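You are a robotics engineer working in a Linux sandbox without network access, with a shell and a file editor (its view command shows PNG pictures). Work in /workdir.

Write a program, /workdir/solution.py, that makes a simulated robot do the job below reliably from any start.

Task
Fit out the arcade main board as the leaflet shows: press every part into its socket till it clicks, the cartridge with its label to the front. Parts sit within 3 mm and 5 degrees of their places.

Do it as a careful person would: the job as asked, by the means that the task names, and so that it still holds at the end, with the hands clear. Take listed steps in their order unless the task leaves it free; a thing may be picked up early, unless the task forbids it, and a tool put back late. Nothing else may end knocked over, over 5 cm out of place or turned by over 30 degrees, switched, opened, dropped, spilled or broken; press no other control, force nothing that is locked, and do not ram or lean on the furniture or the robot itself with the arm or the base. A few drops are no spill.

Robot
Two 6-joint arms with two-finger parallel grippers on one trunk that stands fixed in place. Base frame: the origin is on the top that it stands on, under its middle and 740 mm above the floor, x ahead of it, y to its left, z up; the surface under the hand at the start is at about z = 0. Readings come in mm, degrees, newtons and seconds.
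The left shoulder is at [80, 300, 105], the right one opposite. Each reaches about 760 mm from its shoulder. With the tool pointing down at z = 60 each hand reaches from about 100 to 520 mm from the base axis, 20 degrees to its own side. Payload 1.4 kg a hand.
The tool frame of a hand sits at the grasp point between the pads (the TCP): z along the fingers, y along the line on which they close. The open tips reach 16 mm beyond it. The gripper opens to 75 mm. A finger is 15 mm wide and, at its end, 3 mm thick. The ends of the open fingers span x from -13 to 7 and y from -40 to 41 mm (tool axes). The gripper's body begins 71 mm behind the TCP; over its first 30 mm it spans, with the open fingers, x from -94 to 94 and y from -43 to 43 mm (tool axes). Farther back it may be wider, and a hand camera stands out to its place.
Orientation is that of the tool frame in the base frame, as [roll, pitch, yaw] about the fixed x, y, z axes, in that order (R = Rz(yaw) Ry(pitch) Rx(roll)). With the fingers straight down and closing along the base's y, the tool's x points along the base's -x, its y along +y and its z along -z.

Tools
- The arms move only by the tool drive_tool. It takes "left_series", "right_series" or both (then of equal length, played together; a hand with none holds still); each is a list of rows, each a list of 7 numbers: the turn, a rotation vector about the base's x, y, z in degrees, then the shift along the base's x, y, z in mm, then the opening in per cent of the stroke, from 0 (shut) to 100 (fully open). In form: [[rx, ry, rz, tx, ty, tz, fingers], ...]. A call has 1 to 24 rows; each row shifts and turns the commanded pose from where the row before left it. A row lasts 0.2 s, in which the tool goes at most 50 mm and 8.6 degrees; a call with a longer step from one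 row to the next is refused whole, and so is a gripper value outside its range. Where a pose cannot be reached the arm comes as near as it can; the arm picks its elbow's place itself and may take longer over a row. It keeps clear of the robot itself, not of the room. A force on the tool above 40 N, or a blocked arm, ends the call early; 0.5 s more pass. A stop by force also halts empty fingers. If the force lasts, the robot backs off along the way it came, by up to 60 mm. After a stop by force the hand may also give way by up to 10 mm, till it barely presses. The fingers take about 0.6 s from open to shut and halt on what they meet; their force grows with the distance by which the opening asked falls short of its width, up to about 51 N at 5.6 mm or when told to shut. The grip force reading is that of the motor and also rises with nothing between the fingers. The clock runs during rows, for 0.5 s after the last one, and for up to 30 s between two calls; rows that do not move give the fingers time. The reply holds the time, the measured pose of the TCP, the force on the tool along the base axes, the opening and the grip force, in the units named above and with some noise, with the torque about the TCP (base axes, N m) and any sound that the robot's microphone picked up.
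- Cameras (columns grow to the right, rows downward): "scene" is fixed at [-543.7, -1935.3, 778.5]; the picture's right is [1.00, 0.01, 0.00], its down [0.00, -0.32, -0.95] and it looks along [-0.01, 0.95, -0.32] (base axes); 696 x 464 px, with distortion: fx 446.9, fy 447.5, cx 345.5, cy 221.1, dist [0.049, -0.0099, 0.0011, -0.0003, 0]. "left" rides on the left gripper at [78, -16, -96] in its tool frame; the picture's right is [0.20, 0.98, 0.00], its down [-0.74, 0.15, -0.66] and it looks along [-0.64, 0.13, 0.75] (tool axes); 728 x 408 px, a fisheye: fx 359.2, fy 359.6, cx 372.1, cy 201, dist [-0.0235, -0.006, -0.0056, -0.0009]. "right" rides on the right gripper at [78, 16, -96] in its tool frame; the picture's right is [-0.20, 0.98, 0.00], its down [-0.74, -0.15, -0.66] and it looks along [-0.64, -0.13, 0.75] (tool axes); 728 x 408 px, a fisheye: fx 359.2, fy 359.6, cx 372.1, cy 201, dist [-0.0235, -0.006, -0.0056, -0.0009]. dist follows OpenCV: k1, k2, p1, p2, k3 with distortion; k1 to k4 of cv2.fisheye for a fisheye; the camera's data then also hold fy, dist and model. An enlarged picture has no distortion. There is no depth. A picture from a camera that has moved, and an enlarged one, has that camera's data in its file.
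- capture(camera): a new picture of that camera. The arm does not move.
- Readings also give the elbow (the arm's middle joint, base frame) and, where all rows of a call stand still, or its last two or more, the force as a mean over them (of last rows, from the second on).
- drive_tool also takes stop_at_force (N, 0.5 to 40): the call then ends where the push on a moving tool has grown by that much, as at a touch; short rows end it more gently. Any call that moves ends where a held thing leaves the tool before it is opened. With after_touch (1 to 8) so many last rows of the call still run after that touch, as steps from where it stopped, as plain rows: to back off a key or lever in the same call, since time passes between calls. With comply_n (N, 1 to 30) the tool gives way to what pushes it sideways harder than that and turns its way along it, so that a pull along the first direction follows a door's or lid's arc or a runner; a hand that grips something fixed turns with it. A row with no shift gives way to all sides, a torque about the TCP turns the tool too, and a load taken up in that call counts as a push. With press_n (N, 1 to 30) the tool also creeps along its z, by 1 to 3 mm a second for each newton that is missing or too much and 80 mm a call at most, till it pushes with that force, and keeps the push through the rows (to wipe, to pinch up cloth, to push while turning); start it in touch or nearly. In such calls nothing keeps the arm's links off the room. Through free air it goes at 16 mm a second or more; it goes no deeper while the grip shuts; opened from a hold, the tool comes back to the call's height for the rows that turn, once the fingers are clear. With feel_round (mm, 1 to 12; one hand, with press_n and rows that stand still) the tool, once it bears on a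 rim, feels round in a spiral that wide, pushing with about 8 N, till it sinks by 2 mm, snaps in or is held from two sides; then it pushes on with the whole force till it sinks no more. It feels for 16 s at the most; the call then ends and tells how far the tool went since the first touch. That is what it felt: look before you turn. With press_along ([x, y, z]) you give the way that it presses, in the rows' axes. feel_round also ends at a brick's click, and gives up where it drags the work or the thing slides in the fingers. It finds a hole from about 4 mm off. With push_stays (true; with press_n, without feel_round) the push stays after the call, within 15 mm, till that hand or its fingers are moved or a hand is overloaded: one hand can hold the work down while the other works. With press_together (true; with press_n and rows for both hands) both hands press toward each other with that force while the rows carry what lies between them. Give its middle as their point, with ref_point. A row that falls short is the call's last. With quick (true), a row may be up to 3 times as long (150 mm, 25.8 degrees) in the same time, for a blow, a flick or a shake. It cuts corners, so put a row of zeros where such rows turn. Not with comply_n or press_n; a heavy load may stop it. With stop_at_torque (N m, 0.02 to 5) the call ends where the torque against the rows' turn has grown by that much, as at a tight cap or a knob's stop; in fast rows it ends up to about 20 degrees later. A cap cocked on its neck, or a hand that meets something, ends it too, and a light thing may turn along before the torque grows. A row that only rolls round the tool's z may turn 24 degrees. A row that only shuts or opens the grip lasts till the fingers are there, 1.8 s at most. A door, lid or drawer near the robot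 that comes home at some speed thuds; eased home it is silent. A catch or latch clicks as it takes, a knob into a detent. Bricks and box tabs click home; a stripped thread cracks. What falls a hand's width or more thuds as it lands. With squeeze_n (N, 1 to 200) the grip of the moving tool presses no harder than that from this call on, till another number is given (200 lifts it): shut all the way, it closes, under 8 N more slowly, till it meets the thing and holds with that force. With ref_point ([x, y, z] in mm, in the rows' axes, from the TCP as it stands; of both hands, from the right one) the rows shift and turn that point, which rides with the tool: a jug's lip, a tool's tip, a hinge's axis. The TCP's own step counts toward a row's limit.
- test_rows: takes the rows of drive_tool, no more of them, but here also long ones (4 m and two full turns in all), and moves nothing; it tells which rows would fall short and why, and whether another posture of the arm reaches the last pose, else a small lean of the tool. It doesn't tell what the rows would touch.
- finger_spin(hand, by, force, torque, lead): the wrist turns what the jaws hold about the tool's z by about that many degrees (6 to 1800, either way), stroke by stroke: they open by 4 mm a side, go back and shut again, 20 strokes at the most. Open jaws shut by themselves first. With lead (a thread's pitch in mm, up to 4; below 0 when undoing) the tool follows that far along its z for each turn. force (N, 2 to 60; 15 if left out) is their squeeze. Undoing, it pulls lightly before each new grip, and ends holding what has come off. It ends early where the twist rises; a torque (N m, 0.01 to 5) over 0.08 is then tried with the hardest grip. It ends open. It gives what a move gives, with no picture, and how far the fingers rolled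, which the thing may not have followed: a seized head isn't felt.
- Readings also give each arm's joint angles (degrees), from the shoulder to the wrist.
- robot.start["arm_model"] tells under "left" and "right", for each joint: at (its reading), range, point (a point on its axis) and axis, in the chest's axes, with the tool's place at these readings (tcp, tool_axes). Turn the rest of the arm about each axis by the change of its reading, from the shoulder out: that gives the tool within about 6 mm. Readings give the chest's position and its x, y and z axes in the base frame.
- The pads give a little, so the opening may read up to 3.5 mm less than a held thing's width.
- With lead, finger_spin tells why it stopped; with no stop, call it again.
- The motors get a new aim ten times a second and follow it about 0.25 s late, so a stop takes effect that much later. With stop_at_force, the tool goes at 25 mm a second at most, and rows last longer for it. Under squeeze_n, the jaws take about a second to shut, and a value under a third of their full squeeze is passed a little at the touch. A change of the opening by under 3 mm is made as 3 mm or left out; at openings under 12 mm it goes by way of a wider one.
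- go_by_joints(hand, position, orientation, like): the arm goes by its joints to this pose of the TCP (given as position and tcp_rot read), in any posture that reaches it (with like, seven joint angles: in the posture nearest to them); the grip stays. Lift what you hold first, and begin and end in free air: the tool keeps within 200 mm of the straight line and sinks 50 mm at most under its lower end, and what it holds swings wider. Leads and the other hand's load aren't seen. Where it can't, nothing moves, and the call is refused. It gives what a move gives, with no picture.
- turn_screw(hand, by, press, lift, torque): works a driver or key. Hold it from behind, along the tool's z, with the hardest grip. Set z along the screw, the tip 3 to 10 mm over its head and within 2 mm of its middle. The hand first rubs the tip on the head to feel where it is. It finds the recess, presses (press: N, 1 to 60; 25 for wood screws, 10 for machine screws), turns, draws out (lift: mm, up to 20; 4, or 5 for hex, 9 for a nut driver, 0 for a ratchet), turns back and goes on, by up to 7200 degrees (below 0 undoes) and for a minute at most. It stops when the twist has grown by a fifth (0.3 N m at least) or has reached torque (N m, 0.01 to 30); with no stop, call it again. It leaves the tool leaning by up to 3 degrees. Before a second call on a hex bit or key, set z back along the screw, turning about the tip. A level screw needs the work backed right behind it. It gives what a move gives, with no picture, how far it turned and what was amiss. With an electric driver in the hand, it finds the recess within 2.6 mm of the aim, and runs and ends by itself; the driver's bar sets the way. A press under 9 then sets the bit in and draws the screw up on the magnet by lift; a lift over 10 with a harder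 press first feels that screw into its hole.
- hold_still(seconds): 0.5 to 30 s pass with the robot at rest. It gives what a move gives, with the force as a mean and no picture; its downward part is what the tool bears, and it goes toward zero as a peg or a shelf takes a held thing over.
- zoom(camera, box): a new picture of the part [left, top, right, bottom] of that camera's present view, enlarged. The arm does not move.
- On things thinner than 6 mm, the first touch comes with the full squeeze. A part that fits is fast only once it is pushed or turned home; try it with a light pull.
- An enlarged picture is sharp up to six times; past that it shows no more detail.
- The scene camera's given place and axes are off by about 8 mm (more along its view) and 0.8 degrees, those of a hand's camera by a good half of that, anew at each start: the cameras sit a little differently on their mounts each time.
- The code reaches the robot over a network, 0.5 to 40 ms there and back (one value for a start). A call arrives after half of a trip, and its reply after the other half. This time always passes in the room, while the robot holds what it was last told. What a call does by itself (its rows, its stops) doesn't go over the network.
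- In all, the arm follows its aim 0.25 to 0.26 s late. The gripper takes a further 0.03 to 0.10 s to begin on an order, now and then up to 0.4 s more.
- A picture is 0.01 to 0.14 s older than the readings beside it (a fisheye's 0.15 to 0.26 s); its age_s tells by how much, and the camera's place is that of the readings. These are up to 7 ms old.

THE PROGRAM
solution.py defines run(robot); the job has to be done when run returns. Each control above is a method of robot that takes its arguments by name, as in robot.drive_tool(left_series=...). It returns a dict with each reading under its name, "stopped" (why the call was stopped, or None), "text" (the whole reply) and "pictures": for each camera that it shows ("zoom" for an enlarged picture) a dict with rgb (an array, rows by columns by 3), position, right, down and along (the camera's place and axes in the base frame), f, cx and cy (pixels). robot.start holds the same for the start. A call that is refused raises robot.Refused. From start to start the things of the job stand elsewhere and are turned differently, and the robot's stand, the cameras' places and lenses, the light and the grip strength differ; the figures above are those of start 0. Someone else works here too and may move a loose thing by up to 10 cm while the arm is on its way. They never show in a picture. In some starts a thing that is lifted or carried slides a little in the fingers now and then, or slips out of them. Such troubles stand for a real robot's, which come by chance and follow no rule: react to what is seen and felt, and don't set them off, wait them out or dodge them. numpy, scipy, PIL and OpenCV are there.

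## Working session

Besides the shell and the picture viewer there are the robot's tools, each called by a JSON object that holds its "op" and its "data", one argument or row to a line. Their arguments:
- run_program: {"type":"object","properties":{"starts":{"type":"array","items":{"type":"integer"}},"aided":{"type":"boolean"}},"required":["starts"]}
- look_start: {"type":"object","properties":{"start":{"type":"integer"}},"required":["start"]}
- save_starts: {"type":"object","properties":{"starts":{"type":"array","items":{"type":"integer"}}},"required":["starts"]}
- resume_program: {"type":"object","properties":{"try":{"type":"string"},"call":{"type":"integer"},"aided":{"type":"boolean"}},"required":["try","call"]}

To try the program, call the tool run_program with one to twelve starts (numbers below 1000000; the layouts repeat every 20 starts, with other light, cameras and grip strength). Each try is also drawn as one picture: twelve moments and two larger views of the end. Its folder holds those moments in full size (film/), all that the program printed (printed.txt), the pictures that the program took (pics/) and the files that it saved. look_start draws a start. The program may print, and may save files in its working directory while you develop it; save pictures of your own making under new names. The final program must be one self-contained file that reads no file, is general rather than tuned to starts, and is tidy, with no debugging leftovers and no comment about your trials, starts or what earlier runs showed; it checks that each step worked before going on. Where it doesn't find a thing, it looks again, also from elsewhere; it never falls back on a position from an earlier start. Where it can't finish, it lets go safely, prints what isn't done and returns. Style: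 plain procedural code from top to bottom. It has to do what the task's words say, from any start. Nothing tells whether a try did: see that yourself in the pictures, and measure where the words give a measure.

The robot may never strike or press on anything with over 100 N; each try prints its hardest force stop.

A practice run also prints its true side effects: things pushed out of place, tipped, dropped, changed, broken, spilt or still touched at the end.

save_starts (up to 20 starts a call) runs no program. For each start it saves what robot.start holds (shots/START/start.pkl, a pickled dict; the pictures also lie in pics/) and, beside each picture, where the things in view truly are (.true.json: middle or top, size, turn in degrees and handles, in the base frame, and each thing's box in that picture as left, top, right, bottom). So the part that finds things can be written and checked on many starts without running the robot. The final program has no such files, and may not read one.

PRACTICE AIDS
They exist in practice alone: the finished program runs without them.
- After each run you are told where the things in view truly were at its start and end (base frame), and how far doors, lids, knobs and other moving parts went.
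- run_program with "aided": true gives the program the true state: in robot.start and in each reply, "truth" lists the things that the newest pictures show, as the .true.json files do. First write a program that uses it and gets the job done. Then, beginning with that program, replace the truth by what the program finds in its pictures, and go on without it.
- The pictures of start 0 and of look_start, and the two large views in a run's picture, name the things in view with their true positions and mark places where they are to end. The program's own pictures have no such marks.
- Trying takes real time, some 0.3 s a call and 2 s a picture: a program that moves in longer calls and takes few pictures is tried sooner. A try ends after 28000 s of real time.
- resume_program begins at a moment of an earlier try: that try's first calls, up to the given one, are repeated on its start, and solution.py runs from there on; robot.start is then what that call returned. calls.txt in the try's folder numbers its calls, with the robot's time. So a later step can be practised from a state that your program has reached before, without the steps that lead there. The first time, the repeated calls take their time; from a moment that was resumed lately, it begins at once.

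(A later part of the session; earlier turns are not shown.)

{"op": "run_program", "data": {
  "starts": [40]
}}

```text
start 40: the program ran to its end; ended at 663 s after 521 calls; force stops 0; side effects: none; picture: runs/010_start40/film.png
truly, at the start (base frame, mm): arcade main board middle [408.0, -53.0, 16.0], turned -89.0 degrees; volume knob middle [420.0, -393.0, 14.0], turned -90.0 degrees; large heat sink middle [325.0, 143.0, 17.0], turned -90.0 degrees; memory card middle [436.0, 221.0, 21.0], turned -90.0 degrees; memory card middle [380.0, 221.0, 21.0], turned -90.0 degrees; sound card middle [320.0, 227.0, 23.0], turned -90.0 degrees; blue relay middle [310.0, -297.0, 20.0], turned -90.0 degrees; blue relay middle [310.0, -345.0, 20.0], turned -90.0 degrees; blue relay middle [310.0, -393.0, 20.0], turned -90.0 degrees; red fuse middle [358.0, -345.0, 16.0], turned -90.0 degrees; orange fuse middle [358.0, -297.0, 16.0], turned -90.0 degrees; terminal plug middle [420.0, -297.0, 17.0], turned -90.0 degrees; terminal plug middle [420.0, -345.0, 17.0], turned -90.0 degrees; wireless dongle middle [358.0, -393.0, 23.0], turned -90.0 degrees; game cartridge middle [415.0, 140.0, 36.0], turned -90.0 degrees; component tray middle [370.0, -345.0, 7.0], turned -90.0 degrees
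truly, at the end (base frame, mm): arcade main board middle [232.0, -34.0, 16.0], turned -90.0 degrees; volume knob middle [392.0, -368.0, 15.0], turned -164.0 degrees; large heat sink middle [229.0, -24.0, 28.0], turned -90.0 degrees; memory card middle [294.0, 44.0, 32.0], turned 90.0 degrees; memory card middle [262.0, 44.0, 32.0], turned -90.0 degrees; sound card middle [224.0, 54.0, 34.0], turned -90.0 degrees; blue relay middle [213.0, 142.0, 11.0], turned 147.0 degrees; blue relay middle [178.0, 58.0, 34.0], turned -66.0 degrees; blue relay middle [313.0, -346.0, 19.0], turned -95.0 degrees; red fuse middle [177.0, -102.0, 26.0], turned -90.0 degrees; orange fuse middle [176.0, -61.0, 30.0], turned -90.0 degrees; terminal plug middle [289.0, -104.0, 30.0], turned -89.0 degrees; terminal plug middle [303.0, -203.0, 7.0], turned -177.0 degrees; wireless dongle middle [185.0, -178.0, 4.0], turned 95.0 degrees; game cartridge middle [290.0, -58.0, 47.0], turned -90.0 degrees; yellow t-shirt middle [349.0, 417.0, 32.0], its own corners (two of the hem, then the upper outer ends) [[345.0, 496.0, 1.0], [353.0, 424.0, 1.0], [251.0, 368.0, 1.0], [426.0, 472.0, 1.0]], the middle of its top edge [327.0, 333.0, 5.0], 20% lying open
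 2. ] y -1.05 17.2
    held 0.42 [ 0.2  0.2 -0.2 -0.2 -0.1  0.1] y -1.06 17.2
    hover [ 0.3 -0.1  0.  -0.3 -0.6  7.9] True
    hover [ 0.   0.  -0.  -0.1  1.1  8. ] True
    hover [-0.1 -0.  -0.2 -0.1  0.7  9.7] True
    hover [ 0.1  0.2  0.3 -0.6  0.2  9.6] True
    push 2 [ 0.1  0.5 -0.3  1.2 -0.7  1.1] [-1.0, -1.8, 1.9] []
    push 5 [ 0.1  0.3 -0.2  1.2 -0.5  0.4] [-1.3, -2.6, 5.7] []
    push 9 [-0.   0.1 -0.4  1.1 -0.9 -0.1] [-0.6, -1.7, 10.3] []
    push 13 [-0.  -0.  -0.3  1.1 -1.  -0.6] [-0.8, 2.4, 16.1] []
    push 17 [-0.   0.2 -0.3  1.1 -1.6 -1.4] [-0.9, 1.5, 18.0] []
    push 21 [-0.   0.1 -0.3  1.1 -1.7 -1.7] [-0.8, -0.1, 21.7] []
    push 25 [-0.1 -0.6 -0.3  2.6 -2.1 -3.8] [-1.1, -2.5, 24.3] []
    push 29 [-0.3 -1.2 -0.2  5.1 -2.9 -6.7] [0.4, 0.9, 28.6] []
    held 0.43 [-0.2 -2.2 -0.1 -1.7 -0.  -1.3] y -1.14 17.2
K2 {'cost': np.float64(0.75), 'opening': 29, 'quarter': 2, 'lean': 0} call 449
    standing 0.20 [-0.1  0.1  0.3 -4.3  0.6 -0.2] z 5.4
K3 {'cost': 0.0, 'opening': 29, 'quarter': 2, 'lean': 0} call 456
    standing 0.26 [ 0.   0.1 -3.8 -0.4  4.2  0. ] z 5.4
VOL {'cost': np.float64(0.006021325543233463), 'opening': 31, 'quarter': 1, 'lean': 0} call 461
    standing 0.14 [ 0.2 -0.5 -0.5  4.1 -4.7  0.6] z 5.5
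5 A {'cost': 0.0, 'opening': 17, 'quarter': 2, 'lean': 0} call 467
    standing 0.52 [ 0.1 -1.2 -5.1  2.1  5.1  0.5] z 6.6
    standing 0.49 [-1.4 -0.9 -0.9  0.2 -0.8  0.1] z 6.6
    miss [ 1.6  1.2 -1.4]
    standing 0.49 [-0.6 -0.6 -0.3 -0.  -0.4  0.3] z 6.9
    miss [-0.1 -0.4 -0.6]
    held 0.31 [ 0.5  1.  -1.   0.1 -0.5 -0.9] y -0.42 5.5
    held 0.31 [ 0.3  1.6  0.2  1.  -0.1 -0. ] y -0.50 5.5
    hover [-0.1  0.1 -0.1 -0.6  0.3  9.8] True
    hover [ 0.1 -0.   0.2 -0.3 -0.5  9.5] True
    push 2 [ 0.1  0.7 -0.2 -0.4 -0.8  8.6] [-1.6, 0.4, 11.3] []
    push 5 [-0.   0.9 -0.3 -1.1 -0.9  8.1] [-2.7, -0.2, 12.2] []
    hover [-0.  -0.1 -0.1  1.3  0.9  7.8] True
    hover [-0.1  0.3  0.1 -0.1 -0.5  9.5] True
    push 2 [ 0.1  0.3 -0.4 -0.4 -0.7  8. ] [-0.5, 0.7, 8.5] []
    push 5 [ 0.2  0.7 -0.3 -1.9 -1.   7. ] [-1.0, -1.7, 11.9] []
    hover [ 0.1 -0.1 -0.1 -0.6 -0.7  8. ] True
    hover [-0.2  0.  -0.1  0.   0.2  9.1] True
    push 2 [-0.   0.3 -0.3  0.8  0.4  7.4] [0.4, 1.1, 9.7] []
    push 5 [ 0.1  0.5 -0.3  0.8 -0.1  7.2] [0.1, 0.0, 12.5] []
10 A {'cost': 0.0, 'opening': 17, 'quarter': 2, 'lean': 0} call 513
    standing 0.24 [ 0.1 -0.9 -2.2  2.7  3.4  0.2] z 6.7
filled ['CPU', 'SOUND', 'RAM 2', 'RAM 1', 'GAME', 'K1']
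```

```bash
cd /workdir/src; wc -l *.py; cat p0_head.py p1_geom.py
```

```text
   23 dev_tail.py
    6 ed.py
   93 p0_head.py
  295 p1_geom.py
  263 p2_board.py
   43 p3_tray.py
  285 p4_parts.py
  129 p5_look.py
  196 p6_plan.py
  167 p7_work.py
   98 t_drag.py
   79 t_survey.py
 1677 total
"""Fit out the arcade main board: every part pressed into its socket, in the leaflet's order.

Lengths are in mm, angles in degrees, forces in N.  A pose is a 4 x 4 matrix in the base frame.
The yellow vias of the board tell where a hand's camera truly is; from them the program learns
the errors of both arms, and it aims each part by a picture that shows part and board together.
"""
import itertools

import cv2
import numpy as np
from scipy.optimize import least_squares
from scipy.spatial import ConvexHull, cKDTree
from scipy.spatial.transform import Rotation

# ---------------------------------------------------------------------------------------------
# The robot

SIDE = {"left": 1, "right": -1}
JOINT_LOW = np.array([-140.0, -85.0, -86.0, -176.0, -86.0, -117.0])
JOINT_HIGH = np.array([140.0, 115.0, 83.0, -3.0, 86.0, 117.0])
# Degrees by which each joint gives way to one N m.
JOINT_GIVE = np.array([0.72, 0.74, 0.82, 6.5, 6.4, 5.7])
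CLEAR_HEIGHT = 90.0
STROKE = 75.0
TIP = 16.0
# Sections of a finger: height along the tool's z, least x, thickness.
FINGER = np.array([(16, -5.5, 2.5), (0, -22, 7), (-16, -40, 11), (-38, -71, 17), (-55, -95, 29)])
# Errors of an arm: joint zeros (6), sag of joints 2 to 5 per N m (4), lean and shift of its
# foot (2 + 3), turn and shift of its camera (3 + 3).
ERROR_MEAN = np.r_[np.zeros(6), 0.02, 0.1, 0.8, 0.7, np.zeros(11)]
ERROR_SPREAD = np.r_[[2.0] * 6, 0.05, 0.08, 0.3, 0.3, 0.8, 0.8, [1.0] * 3, [0.3] * 3, [3.0] * 3]

# ---------------------------------------------------------------------------------------------
# The board: origin in the middle of its blue face, x to the right, y to the back

PCB_TOP = 15.6
VIAS = np.array([
    (-107.75, 51.54), (-102.90, -24.80), (-92.05, 43.49), (-84.48, 36.69), (-82.03, -0.63),
    (-81.73, -54.67), (-72.44, -43.36), (-57.50, -69.86), (-57.19, 48.65), (-57.17, 52.07),
    (-54.16, -5.63), (-53.52, 23.65), (-53.47, -42.82), (-42.73, -33.21), (-42.32, 12.62),
    (-36.30, 38.20), (-20.73, 64.06), (-17.31, -43.21), (-14.88, -37.37), (-8.84, 30.86),
    (-5.31, -73.65), (-1.86, -55.06), (-0.44, -34.79), (7.70, -41.78), (8.38, 25.58),
    (10.72, 49.11), (12.38, 44.48), (17.26, 39.56), (21.22, -10.64), (22.82, -23.66),
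    (29.55, -21.66), (38.97, -4.93), (40.26, 44.34), (51.54, 22.90), (53.23, -40.48),
    (55.54, 45.34), (57.94, 61.29), (58.07, -49.07), (58.68, 13.61), (61.67, 58.86),
    (62.53, -35.01), (62.94, 52.45), (62.96, -3.43), (69.66, -23.35), (75.93, -62.61),
    (75.95, -65.25), (80.48, -7.37), (83.52, -11.64), (84.24, -23.94), (100.47, -45.62),
    (100.74, -39.60), (101.05, -59.78), (106.07, -8.02), (107.65, 37.88), (108.30, 72.44),
    (116.21, 13.34), (119.15, -11.22)])
BOARD_HALF = np.array([128.0, 88.0])
TRAY_HALF = np.array([85.0, 98.0])
TRAY_FLOOR = 5.0

# The sockets in the leaflet's order: the part that each takes, its x and y, and the heights of
# its floor and its mouth.
SOCKETS = {
    "CPU": ("heat sink", -10, -3, 0.8, 4.8),
    "SOUND": ("sound card", -88, -8, 0.8, 5.8),
    "RAM 2": ("memory card", -78, 30, 0.8, 5.8),
    "RAM 1": ("memory card", -78, 62, 0.8, 5.8),
    "GAME": ("cartridge", 24, 58, 0.8, 11.8),
    "USB": ("dongle", 96, -26, 0.8, 8.8),
    "KEYS": ("plug", 96, 56, 0.8, 6.8),
    "STICK": ("plug", 96, 14, 0.8, 6.8),
    "K1": ("relay", -98, -54, 0.8, 6.8),
    "K2": ("relay", -62, -54, 0.8, 6.8),
    "K3": ("relay", -26, -54, 0.8, 6.8),
    "VOL": ("knob", 90, -60, 7.0, 17.0),
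    "5 A": ("orange fuse", 46, -56, 0.8, 6.8),
    "10 A": ("red fuse", 12, -56, 0.8, 6.8),
}

# ---------------------------------------------------------------------------------------------
# The parts: origin in the middle of the foot, x along the long side, the front towards -y.
# half: half length and width of the body, which reaches from low to top; edge: its rounding;
# foot: half length and width below the body; tips: height at which the fingertips hold it;
# hue: range of its colour; mark: dark spots that only the front has.

KINDS = {
    "heat sink": dict(half=(20, 20), low=0, top=24, edge=0, foot=(20, 20), tips=9, hue="striped"),
    "sound card": dict(half=(21, 0.8), low=0, top=36, edge=0, foot=(21, 0.8), tips=16, hue=(-20, 11)),
    "memory card": dict(half=(34, 0.8), low=0, top=31, edge=0, foot=(34, 0.8), tips=14, hue=(100, 170)),
    "cartridge": dict(half=(28, 6), low=12, top=62, edge=1.5, foot=(26, 4), tips=38, hue=(36, 65),
                      mark=[(x, z) for x in (-19, -16, 16, 19) for z in (33, 39, 45)]),
    "dongle": dict(half=(8.5, 4), low=11, top=35, edge=1.5, foot=(6, 2.3), tips=18, hue="white"),
    "plug": dict(half=(12, 7), low=7, top=23, edge=0.6, foot=(10, 3.5), tips=10, hue=(100, 170),
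                 mark=[(x, 14) for x in (-8.4, -2.8, 2.8, 8.4)]),
    "relay": dict(half=(11, 9), low=7, top=29, edge=1.0, foot=(8, 6), tips=13, hue=(205, 245)),
    "knob": dict(half=(10, 10), low=0, top=18, edge=1.0, foot=(10, 10), tips=5, hue="dark"),
    "orange fuse": dict(half=(10, 3), low=8, top=21, edge=0.3, foot=(7.5, 1.6), tips=10, hue=(11, 36)),
    "red fuse": dict(half=(10, 3), low=8, top=21, edge=0.3, foot=(7.5, 1.6), tips=10, hue=(-20, 11)),
}
TRAY_KINDS = {"left": list(KINDS)[:4], "right": list(KINDS)[4:]}

# What the program knows at present; run() fills it.
state = {}


# ---------------------------------------------------------------------------------------------
# Poses

def turn(axis, angle):
    """The pose turned by an angle about axis 0, 1 or 2."""
    c, s = np.cos(np.radians(angle)), np.sin(np.radians(angle))
    i, j = (axis + 1) % 3, (axis + 2) % 3
    pose = np.eye(4)
    pose[i, i], pose[i, j], pose[j, i], pose[j, j] = c, -s, s, c
    return pose


def shift(x, y, z):
    pose = np.eye(4)
    pose[:3, 3] = x, y, z
    return pose


def nudge(step):
    """The pose of a rotation vector and a shift, given as six numbers."""
    pose = shift(*step[3:6])
    pose[:3, :3] = cv2.Rodrigues(np.radians(np.asarray(step[:3], float)))[0]
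    return pose


def inverse(pose):
    back = np.eye(4)
    back[:3, :3] = pose[:3, :3].T
    back[:3, 3] = -pose[:3, :3].T @ pose[:3, 3]
    return back


def place(pose, points):
    return np.asarray(points, float) @ pose[:3, :3].T + pose[:3, 3]


def difference(target, pose):
    """Rotation vector and shift, in the common axes, that lead from a pose to a target."""
    spin = Rotation.from_matrix(target[:3, :3] @ pose[:3, :3].T).as_rotvec(degrees=True)
    return np.r_[spin, target[:3, 3] - pose[:3, 3]]


def moved(pose, step):
    """The pose after a step as difference() gives it."""
    result = pose.copy()
    result[:3, :3] = nudge(step)[:3, :3] @ pose[:3, :3]
    result[:3, 3] += step[3:]
    return result


def heading(pose):
    return np.degrees(np.arctan2(pose[1, 0], pose[0, 0]))


def wrap(angle):
    return (angle + 180.0) % 360.0 - 180.0


def level(x, y, z, yaw):
    return shift(x, y, z) @ turn(2, yaw)


DOWN = turn(1, 180.0)


# ---------------------------------------------------------------------------------------------
# The arms: ideal chain, and the errors between what the motors read and what is true

def chain(hand, q):
    """The tool's pose at these joint angles, and the frames of the joints."""
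    frames = [shift(60, 300 * SIDE[hand], 0) @ turn(2, q[0])]
    for link, axis, angle in (((20, 0, 105), 1, q[1]), ((0, 0, 264), 1, q[2]),
                              ((245, 0, 60), 1, q[3]), ((0, 0, -73.9), 0, q[4]),
                              ((0, 0, 0), 2, q[5])):
        joint = turn(axis, angle)
        joint[:3, 3] = link
        frames.append(frames[-1] @ joint)
    return frames[-1] @ shift(-44, 0, -166.4) @ DOWN, frames


def joints(hand, pose):
    """Joint angles for a tool pose, and about how many degrees they keep from their ends."""
    wrist = pose[:3, 3] - 44 * pose[:3, 0] - 166.4 * pose[:3, 2] - (60, 300 * SIDE[hand], 105)
    swing = np.arctan2(wrist[1], wrist[0])
    axes = turn(2, -np.degrees(swing))[:3, :3] @ pose[:3, :3]
    pitch = np.arctan2(axes[2, 2], axes[0, 2])
    out = np.hypot(wrist[0], wrist[1]) - 20 - 73.9 * np.cos(pitch)
    up = wrist[2] - 73.9 * np.sin(pitch)
    span = np.hypot(out, up)
    upper = np.arctan2(up, out) + np.arccos(np.clip((6071 + span ** 2) / (528 * span), -1, 1))
    fore = np.arctan2(up - 264 * np.sin(upper), out - 264 * np.cos(upper)) - np.arctan2(60, 245)
    ahead = np.array([np.sin(pitch), 0, -np.cos(pitch)])
    roll = np.arctan2(ahead @ axes[:, 1], ahead @ axes[:, 0])
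    q = np.degrees([swing, np.pi / 2 - upper, upper - fore - np.pi / 2, fore - pitch - np.pi / 2,
                    np.arcsin(np.clip(axes[1, 2], -1, 1)), roll])
    return q, min((q - JOINT_LOW).min(), (JOINT_HIGH - q).min(), (510 - span) / 2)


def posture(hand, reading):
    """Joint angles, ideal pose and the torques of the arm's weight at joints 2 to 5."""
    q = joints(hand, reading)[0]
    ideal, frames = chain(hand, q)
    at = [frame[:3, 3] for frame in frames]
    masses = [(1, 1.0, (at[1] + at[2]) / 2), (2, 1.0, (at[2] + at[3]) / 2), (2, 0.5, at[3]),
              (4, 0.5, at[4]), (4, 0.7, at[4] + 85 * ideal[:3, 2])]
    load = np.zeros(4)
    for j, axis in ((1, 1), (2, 1), (3, 1), (4, 0)):
        lever = sum(mass * (point - at[j]) for link, mass, point in masses if link >= j)
        load[j - 1] = 0.00981 * (lever[0] * frames[j][1, axis] - lever[1] * frames[j][0, axis])
    return q, ideal, load


def arm_error(hand, stance, errors):
    """The motion that takes a pose as read to the true one, in a posture."""
    q, ideal, load = stance
    bent = q + errors[:6]
    bent[1:5] += errors[6:10] * load
    foot = shift(60, 300 * SIDE[hand], 0)
    lean = foot @ nudge(np.r_[errors[10:12], 0, errors[12:15]]) @ inverse(foot)
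    return lean @ chain(hand, bent)[0] @ inverse(ideal)


def reading(hand):
    reply = state["reply"]
    pose = shift(*reply[hand + "_position"])
    pose[:3, :3] = Rotation.from_euler("xyz", reply[hand + "_tcp_rot"], degrees=True).as_matrix()
    return pose


def truly(hand, read):
    return arm_error(hand, posture(hand, read), state["errors"][hand]) @ read


def tool(hand):
    """Where the tool truly is."""
    return truly(hand, reading(hand))


def reading_for(hand, pose):
    """What the motors must read for the tool to be truly at this pose."""
    read = pose
    for _ in range(3):
        read = inverse(arm_error(hand, posture(hand, read), state["errors"][hand])) @ pose
    return read


def reach(hand, pose):
    """Degrees to spare at a true pose; below zero it is out of reach."""
    q, spare = joints(hand, pose)
    if spare < -12 or spare > 25:
        return spare
    return joints(hand, reading_for(hand, pose))[1]


def strained(hand, read, point, force, twist=0.0):
    """The command that makes the soft joints, at this reading, exert a force through a point."""
    q = joints(hand, read)[0]
    ideal, frames = chain(hand, q)
    axes = np.array([frame[:3, axis] for frame, axis in zip(frames, (2, 1, 1, 1, 0, 2))])
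    moments = np.cross(point - np.array([frame[:3, 3] for frame in frames]), force) / 1000
    torques = (axes * (moments + (0, 0, twist))).sum(1)
    return moved(read, difference(chain(hand, q + torques * JOINT_GIVE)[0], ideal))


def eased(hand, pose, spare=4.0):
    """The pose, leaned about the TCP no more than it takes to bring it within reach."""
    out = np.degrees(np.arctan2(pose[1, 3] - 300 * SIDE[hand], pose[0, 3] - 60))
    axis, leaned = -turn(2, out)[:3, 1], pose
    for lean in range(0, 46, 3):
        leaned = moved(pose, np.r_[lean * axis, 0, 0, 0])
        q = joints(hand, leaned)[0]
        if q[3] < JOINT_HIGH[3] - spare and q[2] > JOINT_LOW[2] + 28:
            break
    return leaned


# ---------------------------------------------------------------------------------------------
# Moving

def drive(hand, commands, length=30.0, **options):
    """Leads the commanded pose through a list of poses; tells whether it got to the end."""
    opening = float(np.clip(100 * state["opening"][hand] / STROKE, 0, 100))
    steps = []
    for before, after in zip([state["command"][hand], *commands], commands):
        step = difference(after, before)
        count = int(max(np.linalg.norm(step[3:]) / length, np.linalg.norm(step[:3]) / 7.5)) + 1
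        steps += [step / count] * count
    for first in range(0, len(steps), 24):
        rows = [[*map(float, step), opening] for step in steps[first:first + 24]]
        reply = state["robot"].drive_tool(**{hand + "_series": rows}, **options)
        state["reply"] = reply
        state["clicked"] |= "click" in reply["text"]
        if reply["stopped"] or "out of reach" in reply["text"]:
            state["command"][hand], state["slack"][hand] = reading(hand), np.zeros(6)
            print("   DRIVE", [l for l in reply["text"].splitlines() if not l.startswith(("left_", "right_", "clock", "chest"))])  #D
            return False
    state["command"][hand] = commands[-1]
    return True


def command_for(hand, pose):
    """The command that brings the tool, coming from above, to rest at a true pose."""
    return moved(reading_for(hand, pose), state["slack"][hand])


def sweep(hand, start, end):
    """Poses between two others, evenly spaced in the joints and never sagging."""
    first, last = joints(hand, start)[0], joints(hand, end)[0]
    count = int(max(np.abs(last - first).max() / 6, np.linalg.norm((end - start)[:3, 3]) / 25)) + 1
    poses = []
    for share in np.arange(1, count) / count:
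        pose = chain(hand, first + (last - first) * share)[0]
        pose[2, 3] = max(pose[2, 3], start[2, 3] + (end - start)[2, 3] * share)
        poses.append(eased(hand, pose, 1.0))
    return poses


def lead_in(hand, end):
    """A command just above another, from which every joint comes in from one known side.

    Friction and play then leave the arm the same way each time it comes to rest.
    """
    q = joints(hand, end)[0]
    rise = joints(hand, shift(0, 0, 5) @ end)[0] - q
    rise[1:4] = np.sign(rise[1:4]) * np.maximum(np.abs(rise[1:4]), 0.55)
    rise[[0, 4, 5]] += 0.6, 0.6, 1.0
    return moved(end, difference(chain(hand, q + rise)[0], chain(hand, q)[0]))


def settle(hand, pose, by_way_of=()):
    """Brings the tool to rest at a true pose near by, or at the end of a list of commands."""
    end = command_for(hand, pose)
    lead = lead_in(hand, end)
    if not drive(hand, [*by_way_of, lead, lead, moved(lead, difference(end, lead) / 2), end, end]):
        return False
    slack = difference(end, reading(hand))
    if np.abs(slack[3:]).max() < 6:
        state["slack"][hand] = slack
    return True


def glide(hand, pose, length=15.0):
    """Moves the tool along a straight line to a true pose."""
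    return drive(hand, [command_for(hand, pose)], length)


def set_opening(hand, width):
    state["opening"][hand] = width
    return drive(hand, [state["command"][hand]] * 3)


def grip_width(hand):
    return state["reply"][hand + "_grip_width"]


def facing(hand, x, y, z, roll=0.0, lean=0.0, side=0.0):
    """Tool pose whose heading is counted from the line out of the arm's foot."""
    out = np.degrees(np.arctan2(y - 300 * SIDE[hand], x - 60))
    return shift(x, y, z) @ turn(2, out) @ turn(1, -lean) @ turn(0, side) @ turn(2, roll) @ DOWN


def overhead(hand, pose):
    """The reachable pose over another at which fingers and load clear everything."""
    points = [(x, y, TIP) for x in (-6, 6) for y in (-40, 40)] + [(-95, 0, -55)]
    if state["held"][hand]:
        points += list(place(state["held"][hand]["in hand"], part_corners(state["held"][hand]["kind"])))
    above = eased(hand, pose)
    for _ in range(3):
        rise = above[2, 3] - pose[2, 3] + max(CLEAR_HEIGHT - place(above, points)[:, 2].min(), 0)
        above = eased(hand, shift(0, 0, rise) @ pose)
    return above


def fly(hand, pose, opening=None):
    """Goes up, across and down to a true pose; the fingers take a new opening at the top."""
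    here = tool(hand)
    if opening is not None and opening > state["opening"][hand] and here[2, 3] < CLEAR_HEIGHT:
        if not drive(hand, [command_for(hand, overhead(hand, here))]):
            return False
    if opening is not None:
        state["opening"][hand] = opening
    start, end = overhead(hand, here), overhead(hand, pose)
    way = [start, *sweep(hand, start, end), end] if np.abs(difference(pose, here)).max() > 12 else []
    if end[2, 3] > pose[2, 3] + 30 and way:
        way.append(eased(hand, shift(0, 0, 25) @ pose))
    return settle(hand, pose, [command_for(hand, each) for each in way])


def park(hand):
    return fly(hand, facing(hand, 230, 400 * SIDE[hand], 140))
```

```bash
cd /workdir/src; cat p2_board.py p3_tray.py
```

```text
# ---------------------------------------------------------------------------------------------
# Pictures

def with_pose(hand, picture):
    """Adds to a picture the camera's pose as read and as it truly is."""
    u, _, v = np.linalg.svd(np.array([picture["right"], picture["down"], picture["along"]]).T)
    read = shift(*picture["position"])
    read[:3, :3] = u @ v
    picture = dict(picture, hand=hand, read=read, stance=posture(hand, reading(hand)),
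                   tool=tool(hand), width=grip_width(hand))
    picture["camera"] = camera_pose(picture, state["errors"][hand])
    return picture


def camera_pose(picture, errors):
    return arm_error(picture["hand"], picture["stance"], errors) @ picture["read"] @ nudge(errors[15:])


def lens_mount(hand):
    """The camera's true pose in the tool's frame."""
    return state["mount"][hand] @ nudge(state["errors"][hand][15:])


def through_fisheye(lens, rays):
    angle = np.arctan2(np.hypot(rays[..., 0], rays[..., 1]), rays[..., 2])
    bent = angle * (1 + sum(k * angle ** (2 * i + 2) for i, k in enumerate(lens["dist"])))
    scale = bent / np.maximum(np.hypot(rays[..., 0], rays[..., 1]), 1e-9)
    return rays[..., :2] * scale[..., None] * (lens["f"], lens["fy"]) + (lens["cx"], lens["cy"])


def pixels(picture, points):
    """Where points, given in the camera's frame, show in a picture."""
    if picture.get("model") == "fisheye":
        return through_fisheye(picture, points)
    depth = np.maximum(points[..., 2:], 1e-3)
    return points[..., :2] / depth * picture["f"] + (picture["cx"], picture["cy"])


def on_plane(picture, spots, height, camera=None):
    """The points at a height that show at these spots of an enlarged picture."""
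    camera = picture["camera"] if camera is None else camera
    rays = np.c_[(spots - (picture["cx"], picture["cy"])) / picture["f"], np.ones(len(spots))]
    rays = rays @ camera[:3, :3].T
    return camera[:3, 3] + rays * ((height - camera[2, 3]) / np.minimum(rays[:, 2], -1e-3))[:, None]


def sample(image, spots):
    return cv2.remap(image, spots[..., 0].astype(np.float32), spots[..., 1].astype(np.float32),
                     cv2.INTER_LINEAR, borderMode=cv2.BORDER_REPLICATE)


def wide_picture(hand):
    return with_pose(hand, state["robot"].capture(camera=hand)["pictures"][hand])


def zoom(hand, right, down, half):
    """An enlarged picture round a direction; all three are tangents of angles off the axis."""
    lens = state["robot"].start["pictures"][hand]
    height, width = lens["rgb"].shape[:2]
    down = max(down, -0.52)
    ends = through_fisheye(lens, np.array([[right - half, down, 1], [right + half, down, 1]]))
    row = float(np.clip(ends[:, 1].mean(), 10, height - 11))
    left = float(np.clip(ends[0, 0], 0, width - 61))
    box = [left, row - 10, float(np.clip(ends[1, 0], left + 60, width - 1)), row + 10]
    reply = state["robot"].zoom(camera=hand, box=[int(round(value)) for value in box])
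    return with_pose(hand, reply["pictures"]["zoom"])


def zoom_on(hand, points, least=0.17, most=0.8):
    """An enlarged picture that shows these points."""
    seen = place(inverse(tool(hand) @ lens_mount(hand)), points)
    tangents = np.clip(seen[:, :2] / np.maximum(seen[:, 2:], 10), -1.3, 1.3)
    low, high = tangents.min(0), tangents.max(0)
    half = max((high - low).max() / 2, -0.52 - low[1])
    return zoom(hand, *(low + high) / 2, np.clip(half, least, most))


# ---------------------------------------------------------------------------------------------
# Finding the board by its vias

def find_vias(picture):
    """Middles of the small yellow dots on blue, in pixels."""
    rgb = picture["rgb"].astype(np.float32)
    size = len(rgb)
    middle = on_plane(picture, np.array([[size / 2, size / 2]]), PCB_TOP)[0]
    radius = np.clip(0.75 * picture["f"] / place(inverse(picture["camera"]), middle)[2], 1.2, 12)
    light = cv2.GaussianBlur(rgb.mean(2), (0, 0), 8) + 15
    yellow = cv2.GaussianBlur(0.7 * rgb[..., 0] + 0.3 * rgb[..., 1] - rgb[..., 2], (0, 0), 0.5 * radius)
    half = int(2.2 * radius) + 2
    ground = cv2.morphologyEx(yellow, cv2.MORPH_OPEN,
                              cv2.getStructuringElement(cv2.MORPH_ELLIPSE, (2 * half + 1,) * 2))
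    dots = (yellow - ground) / light
    peaks = (dots == cv2.dilate(dots, np.ones((half + 1 | 1,) * 2))) & (dots > 0.3)
    peaks &= (ground < -0.2 * light) & (yellow > 0.15 * ground)
    half += 1
    rows, columns = np.mgrid[-half:half + 1, -half:half + 1]
    found = []
    for v, u in zip(*np.nonzero(peaks)):
        if min(u, v) < half or max(u, v) >= size - half:
            continue
        patch = dots[v - half:v + half + 1, u - half:u + half + 1] / dots[v, u]
        labels = cv2.connectedComponents((patch > 0.4).astype(np.uint8))[1]
        dot = labels == labels[half, half]
        if dot[1:-1, 1:-1].sum() == dot.sum():
            weight = np.clip(patch - 0.4, 0, 0.3) * dot
            found.append((u + (weight * columns).sum() / weight.sum(),
                          v + (weight * rows).sum() / weight.sum()))
    return np.array(found).reshape(-1, 2)


def guess_board_poses(points):
    """Level poses of the board that bring many vias near these points, the best first."""
    seen, known = points[:, 0] + 1j * points[:, 1], VIAS[:, 0] + 1j * VIAS[:, 1]
    a, b = np.nonzero(~np.eye(len(known), dtype=bool))
    pairs = [(i, j) for i, j in itertools.combinations(range(len(seen)), 2)
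             if 20 < abs(seen[i] - seen[j]) < 70]
    tree, guesses = cKDTree(VIAS), []
    for i, j in pairs[::len(pairs) // 25 + 1]:
        factor = (known[b] - known[a]) / (seen[j] - seen[i])
        fits = np.abs(np.abs(factor) - 1) < 0.14
        mapped = known[a][fits, None] + factor[fits, None] * (seen - seen[i])
        miss, nearest = tree.query(np.dstack([mapped.real, mapped.imag]))
        allowed = 0.8 + 0.04 * np.abs(seen - (seen[i] + seen[j]) / 2)
        score = np.clip(1 - (miss / allowed) ** 2, 0, 1).sum(1)
        for k in np.argsort(-score)[:1]:
            guesses.append((score[k], miss[k] < allowed, nearest[k], -np.angle(factor[fits][k], deg=True)))
    for _, hit, nearest, yaw in sorted(guesses, key=lambda guess: -guess[0])[:4]:
        pose = turn(2, yaw)
        pose[:2, 3] = (points[hit] - place(pose, np.c_[VIAS[nearest[hit]], np.zeros(hit.sum())]))[:, :2].mean(0)
        yield shift(0, 0, PCB_TOP) @ pose, hit, nearest


def fit_board(picture, spots, pose, hit, nearest, trust):
    """Fits the board's pose to matched vias and takes in further ones; gives pose and count."""
    view, tree = inverse(picture["camera"]), cKDTree(VIAS)
    for allowed in (3.0, 1.5, 0.8, 0.4, 0.4):
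        if hit.sum() < 4:
            return pose, 0
        vias = np.c_[VIAS[nearest[hit]], np.zeros(hit.sum())]

        def misfit(step):
            trial = pose @ nudge(step)
            off = pixels(picture, place(view @ trial, vias)) - spots[hit]
            return np.r_[off.ravel(), trust * trial[2, :2] * 57.3, trust * 0.2 * (trial[2, 3] - PCB_TOP)]

        pose = pose @ nudge(least_squares(misfit, np.zeros(6), loss="soft_l1", f_scale=allowed / 2).x)
        miss, nearest = tree.query(on_plane(picture, spots, 0, inverse(pose) @ picture["camera"])[:, :2])
        hit = miss < allowed
    return pose, len(set(nearest[hit]))


def see_board(picture):
    """The board's pose as this picture shows it, or None; counts the vias in picture["vias"]."""
    spots = find_vias(picture)
    picture["vias"] = 0
    if len(spots) < 4:
        return None
    points = on_plane(picture, spots, PCB_TOP)
    trust = 0.5 if state["calibrated"][picture["hand"]] else 0.02
    if state["board"] is not None:
        miss, nearest = cKDTree(VIAS).query(place(inverse(state["board"]), points)[:, :2])
        pose, count = fit_board(picture, spots, state["board"], miss < 3.5, nearest, trust)
        if count >= max(5, 0.4 * len(spots)) or count >= 9:
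            picture["vias"] = count
            return pose
    for guess in guess_board_poses(points):
        pose, count = fit_board(picture, spots, *guess, trust)
        if count >= max(7, 0.3 * len(spots)):
            picture["vias"] = count
            return pose
    return None


def levelled(pose, height):
    return level(pose[0, 3], pose[1, 3], height, heading(pose))


def blue_patch(picture):
    """Middle of the largest blue patch on the bench, or None."""
    grid = np.stack(np.meshgrid(np.arange(60, 560, 3.0), np.arange(-400, 400, 3.0), [PCB_TOP]), -1)[:, :, 0]
    spots = pixels(picture, place(inverse(picture["camera"]), grid))
    height, width = picture["rgb"].shape[:2]
    rgb = sample(picture["rgb"], spots).astype(float)
    blue = (rgb[..., 2] > 1.5 * rgb[..., 0] + 10) & (rgb[..., 2] > 1.15 * rgb[..., 1])
    blue &= (spots > 0).all(2) & (spots < (width, height)).all(2)
    blue = cv2.morphologyEx(blue.astype(np.uint8), cv2.MORPH_CLOSE, np.ones((5, 5)))
    count, labels, stats, _ = cv2.connectedComponentsWithStats(blue)
    if count < 2 or stats[1:, 4].max() < 900:
        return None
    return grid[labels == 1 + stats[1:, 4].argmax()].mean(0)


# ---------------------------------------------------------------------------------------------
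# Learning the errors of the arms

def note_view(picture, board):
    """Keeps a sight of the board for fit_arms(); a new spell begins where the board has moved."""
    if state["board"] is not None and np.linalg.norm((board - state["board"])[:2, 3]) > 18:
        state["spell"] += 1
    state["board"] = levelled(board, PCB_TOP)
    state["views"].append(dict(hand=picture["hand"], stance=picture["stance"], read=picture["read"],
                               board=inverse(picture["camera"]) @ board, spell=state["spell"]))


def fit_arms():
    """Finds the errors that make the board lie level and still in all views."""
    views, hands, size = state["views"], list(SIDE), len(ERROR_MEAN)
    remembered = {}

    def boards(hand, errors):
        key = hand, errors.tobytes()
        if key not in remembered:
            remembered[key] = {i: camera_pose(view, errors) @ view["board"]
                               for i, view in enumerate(views) if view["hand"] == hand}
        return remembered[key]

    def misfit(both):
        errors = dict(zip(hands, both.reshape(2, size)))
        seen = {**boards("left", errors["left"]), **boards("right", errors["right"])}
        terms = [(errors[hand] - ERROR_MEAN) / ERROR_SPREAD for hand in hands]
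        for i, view in enumerate(views):
            terms.append(np.r_[seen[i][2, :2] * 57.3 / 0.07, (seen[i][2, 3] - PCB_TOP) / 0.3])
            if i and views[i - 1]["spell"] == view["spell"]:
                drift = np.r_[(seen[i] - seen[i - 1])[:2, 3] / 0.5,
                              wrap(heading(seen[i]) - heading(seen[i - 1])) / 0.15]
                terms.append(drift / (1 + (drift @ drift) / state["doubt"] ** 2) ** 0.4)
        for hand, tips in state["tips"].items():
            sight = place(inverse(state["mount"][hand] @ nudge(errors[hand][15:])), FINGERTIPS)
            terms.append((sight[:, :2] / sight[:, 2:] - tips).ravel() / 0.002)
        return np.concatenate(terms)

    both = np.r_[state["errors"]["left"], state["errors"]["right"]]
    for state["doubt"] in (40.0, 6.0):
        both = least_squares(misfit, both, x_scale=np.tile(ERROR_SPREAD, 2), max_nfev=6).x
    state["errors"] = dict(zip(hands, both.reshape(2, size)))
    state["board"] = levelled(camera_pose(views[-1], state["errors"][views[-1]["hand"]]) @ views[-1]["board"], PCB_TOP)
    return misfit(both)


FINGERTIPS = np.array([[5.0, -38.7, 15.6], [5.0, 38.7, 15.6]])


def find_fingertips(hand, pictures):
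    """Directions of the open fingertips, which alone stay dark while the background changes."""
    picture = pictures[0]
    brightest = cv2.GaussianBlur(np.max([each["rgb"].max(2) for each in pictures], 0).astype(np.float32), (0, 0), 1)
    tips = []
    for u, v in pixels(picture, place(inverse(lens_mount(hand)), FINGERTIPS)).astype(int):
        half = int(0.11 * picture["f"])
        patch = brightest[v - half:v + half, u - half:u + half]
        dark, bright = np.percentile(patch[-half // 2:], 5), np.percentile(patch[:half], 40)
        _, labels, stats, _ = cv2.connectedComponentsWithStats((patch < 0.6 * dark + 0.4 * bright).astype(np.uint8))
        touching = [k for k in set(labels[-1]) if k]
        if not touching or bright < dark + 25:
            return None
        rows, columns = np.nonzero(labels == max(touching, key=lambda k: stats[k, 4]))
        end = rows < rows.min() + 0.005 * picture["f"]
        if rows.min() == 0:
            return None
        tips.append((u - half + columns[end].mean(), v - half + rows.min() - 0.5))
    return (np.array(tips) - (picture["cx"], picture["cy"])) / picture["f"]


# ---------------------------------------------------------------------------------------------
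# Finding the trays

def from_above(picture, height, xs, ys):
    """The picture laid out on a level grid, and where it shows that grid at all."""
    grid = np.stack(np.meshgrid(xs, ys, [height], indexing="ij"), -1)[:, :, 0]
    seen = place(inverse(picture["camera"]), grid)
    spots = pixels(picture, seen)
    rows, columns = picture["rgb"].shape[:2]
    shown = (spots > 2).all(2) & (spots < (columns - 3, rows - 3)).all(2) & (seen[..., 2] > 20)
    return grid, sample(picture["rgb"], spots).astype(np.float32), shown


def see_tray(hand, pictures):
    """The level pose of the grey rectangle on a hand's side, or None."""
    xs, ys = np.arange(30.0, 630, 1.5), np.arange(-300.0, 300, 1.5) + 290 * SIDE[hand]
    slopes = []
    for picture in pictures:
        grid, rgb, shown = from_above(picture, 8.0, xs, ys)
        if state["board"] is not None:
            shown &= (np.abs(place(inverse(state["board"]), grid)[..., :2]) > (131, 91)).any(2)
        light = np.log(cv2.GaussianBlur(rgb.mean(2), (0, 0), 0.7) + 10)
        shown = cv2.erode(shown.astype(np.uint8), np.ones((5, 5)))
        slopes.append(np.dstack(np.gradient(light)) * shown[..., None])
    best, middle = (0.0, None), (len(xs) - 1) / 2
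    long, short = (np.round((TRAY_HALF[::-1] - 1.5) / 1.5)).astype(int)
    for yaw in np.arange(-90.0, 90, 1.5):
        warp = cv2.getRotationMatrix2D((middle, middle), -yaw, 1)
        turned = np.array([cv2.warpAffine(slope @ turn(2, yaw)[:2, :2].astype(np.float32), warp, slope.shape[:2])
                           for slope in slopes])
        edges = np.tanh((np.abs(turned) - 1.5 * np.abs(turned[..., ::-1])).clip(0).max(0) / 0.05)
        ends = cv2.blur(cv2.GaussianBlur(edges[..., 0], (0, 0), 1.5), (2 * short, 1))
        sides = cv2.blur(cv2.GaussianBlur(edges[..., 1], (0, 0), 1.5), (1, 2 * long))
        score = sum(np.sqrt(np.roll(lines, sign * half, axis).clip(0)) for sign in (1, -1)
                    for lines, half, axis in ((ends, long, 0), (sides, short, 1))) / 4
        at = np.unravel_index(score.argmax(), score.shape)
        if score[at] > best[0]:
            offset = turn(2, yaw)[:2, :2] @ (np.array(at) - middle) * 1.5
            best = score[at], level(xs.mean() + offset[0], ys.mean() + offset[1], 0, yaw - 90)
    print("tray", best[0].round(2), best[1][:2, 3].round(1), round(heading(best[1])))  #D
    return best[1] if best[0] > 0.76 else None
```

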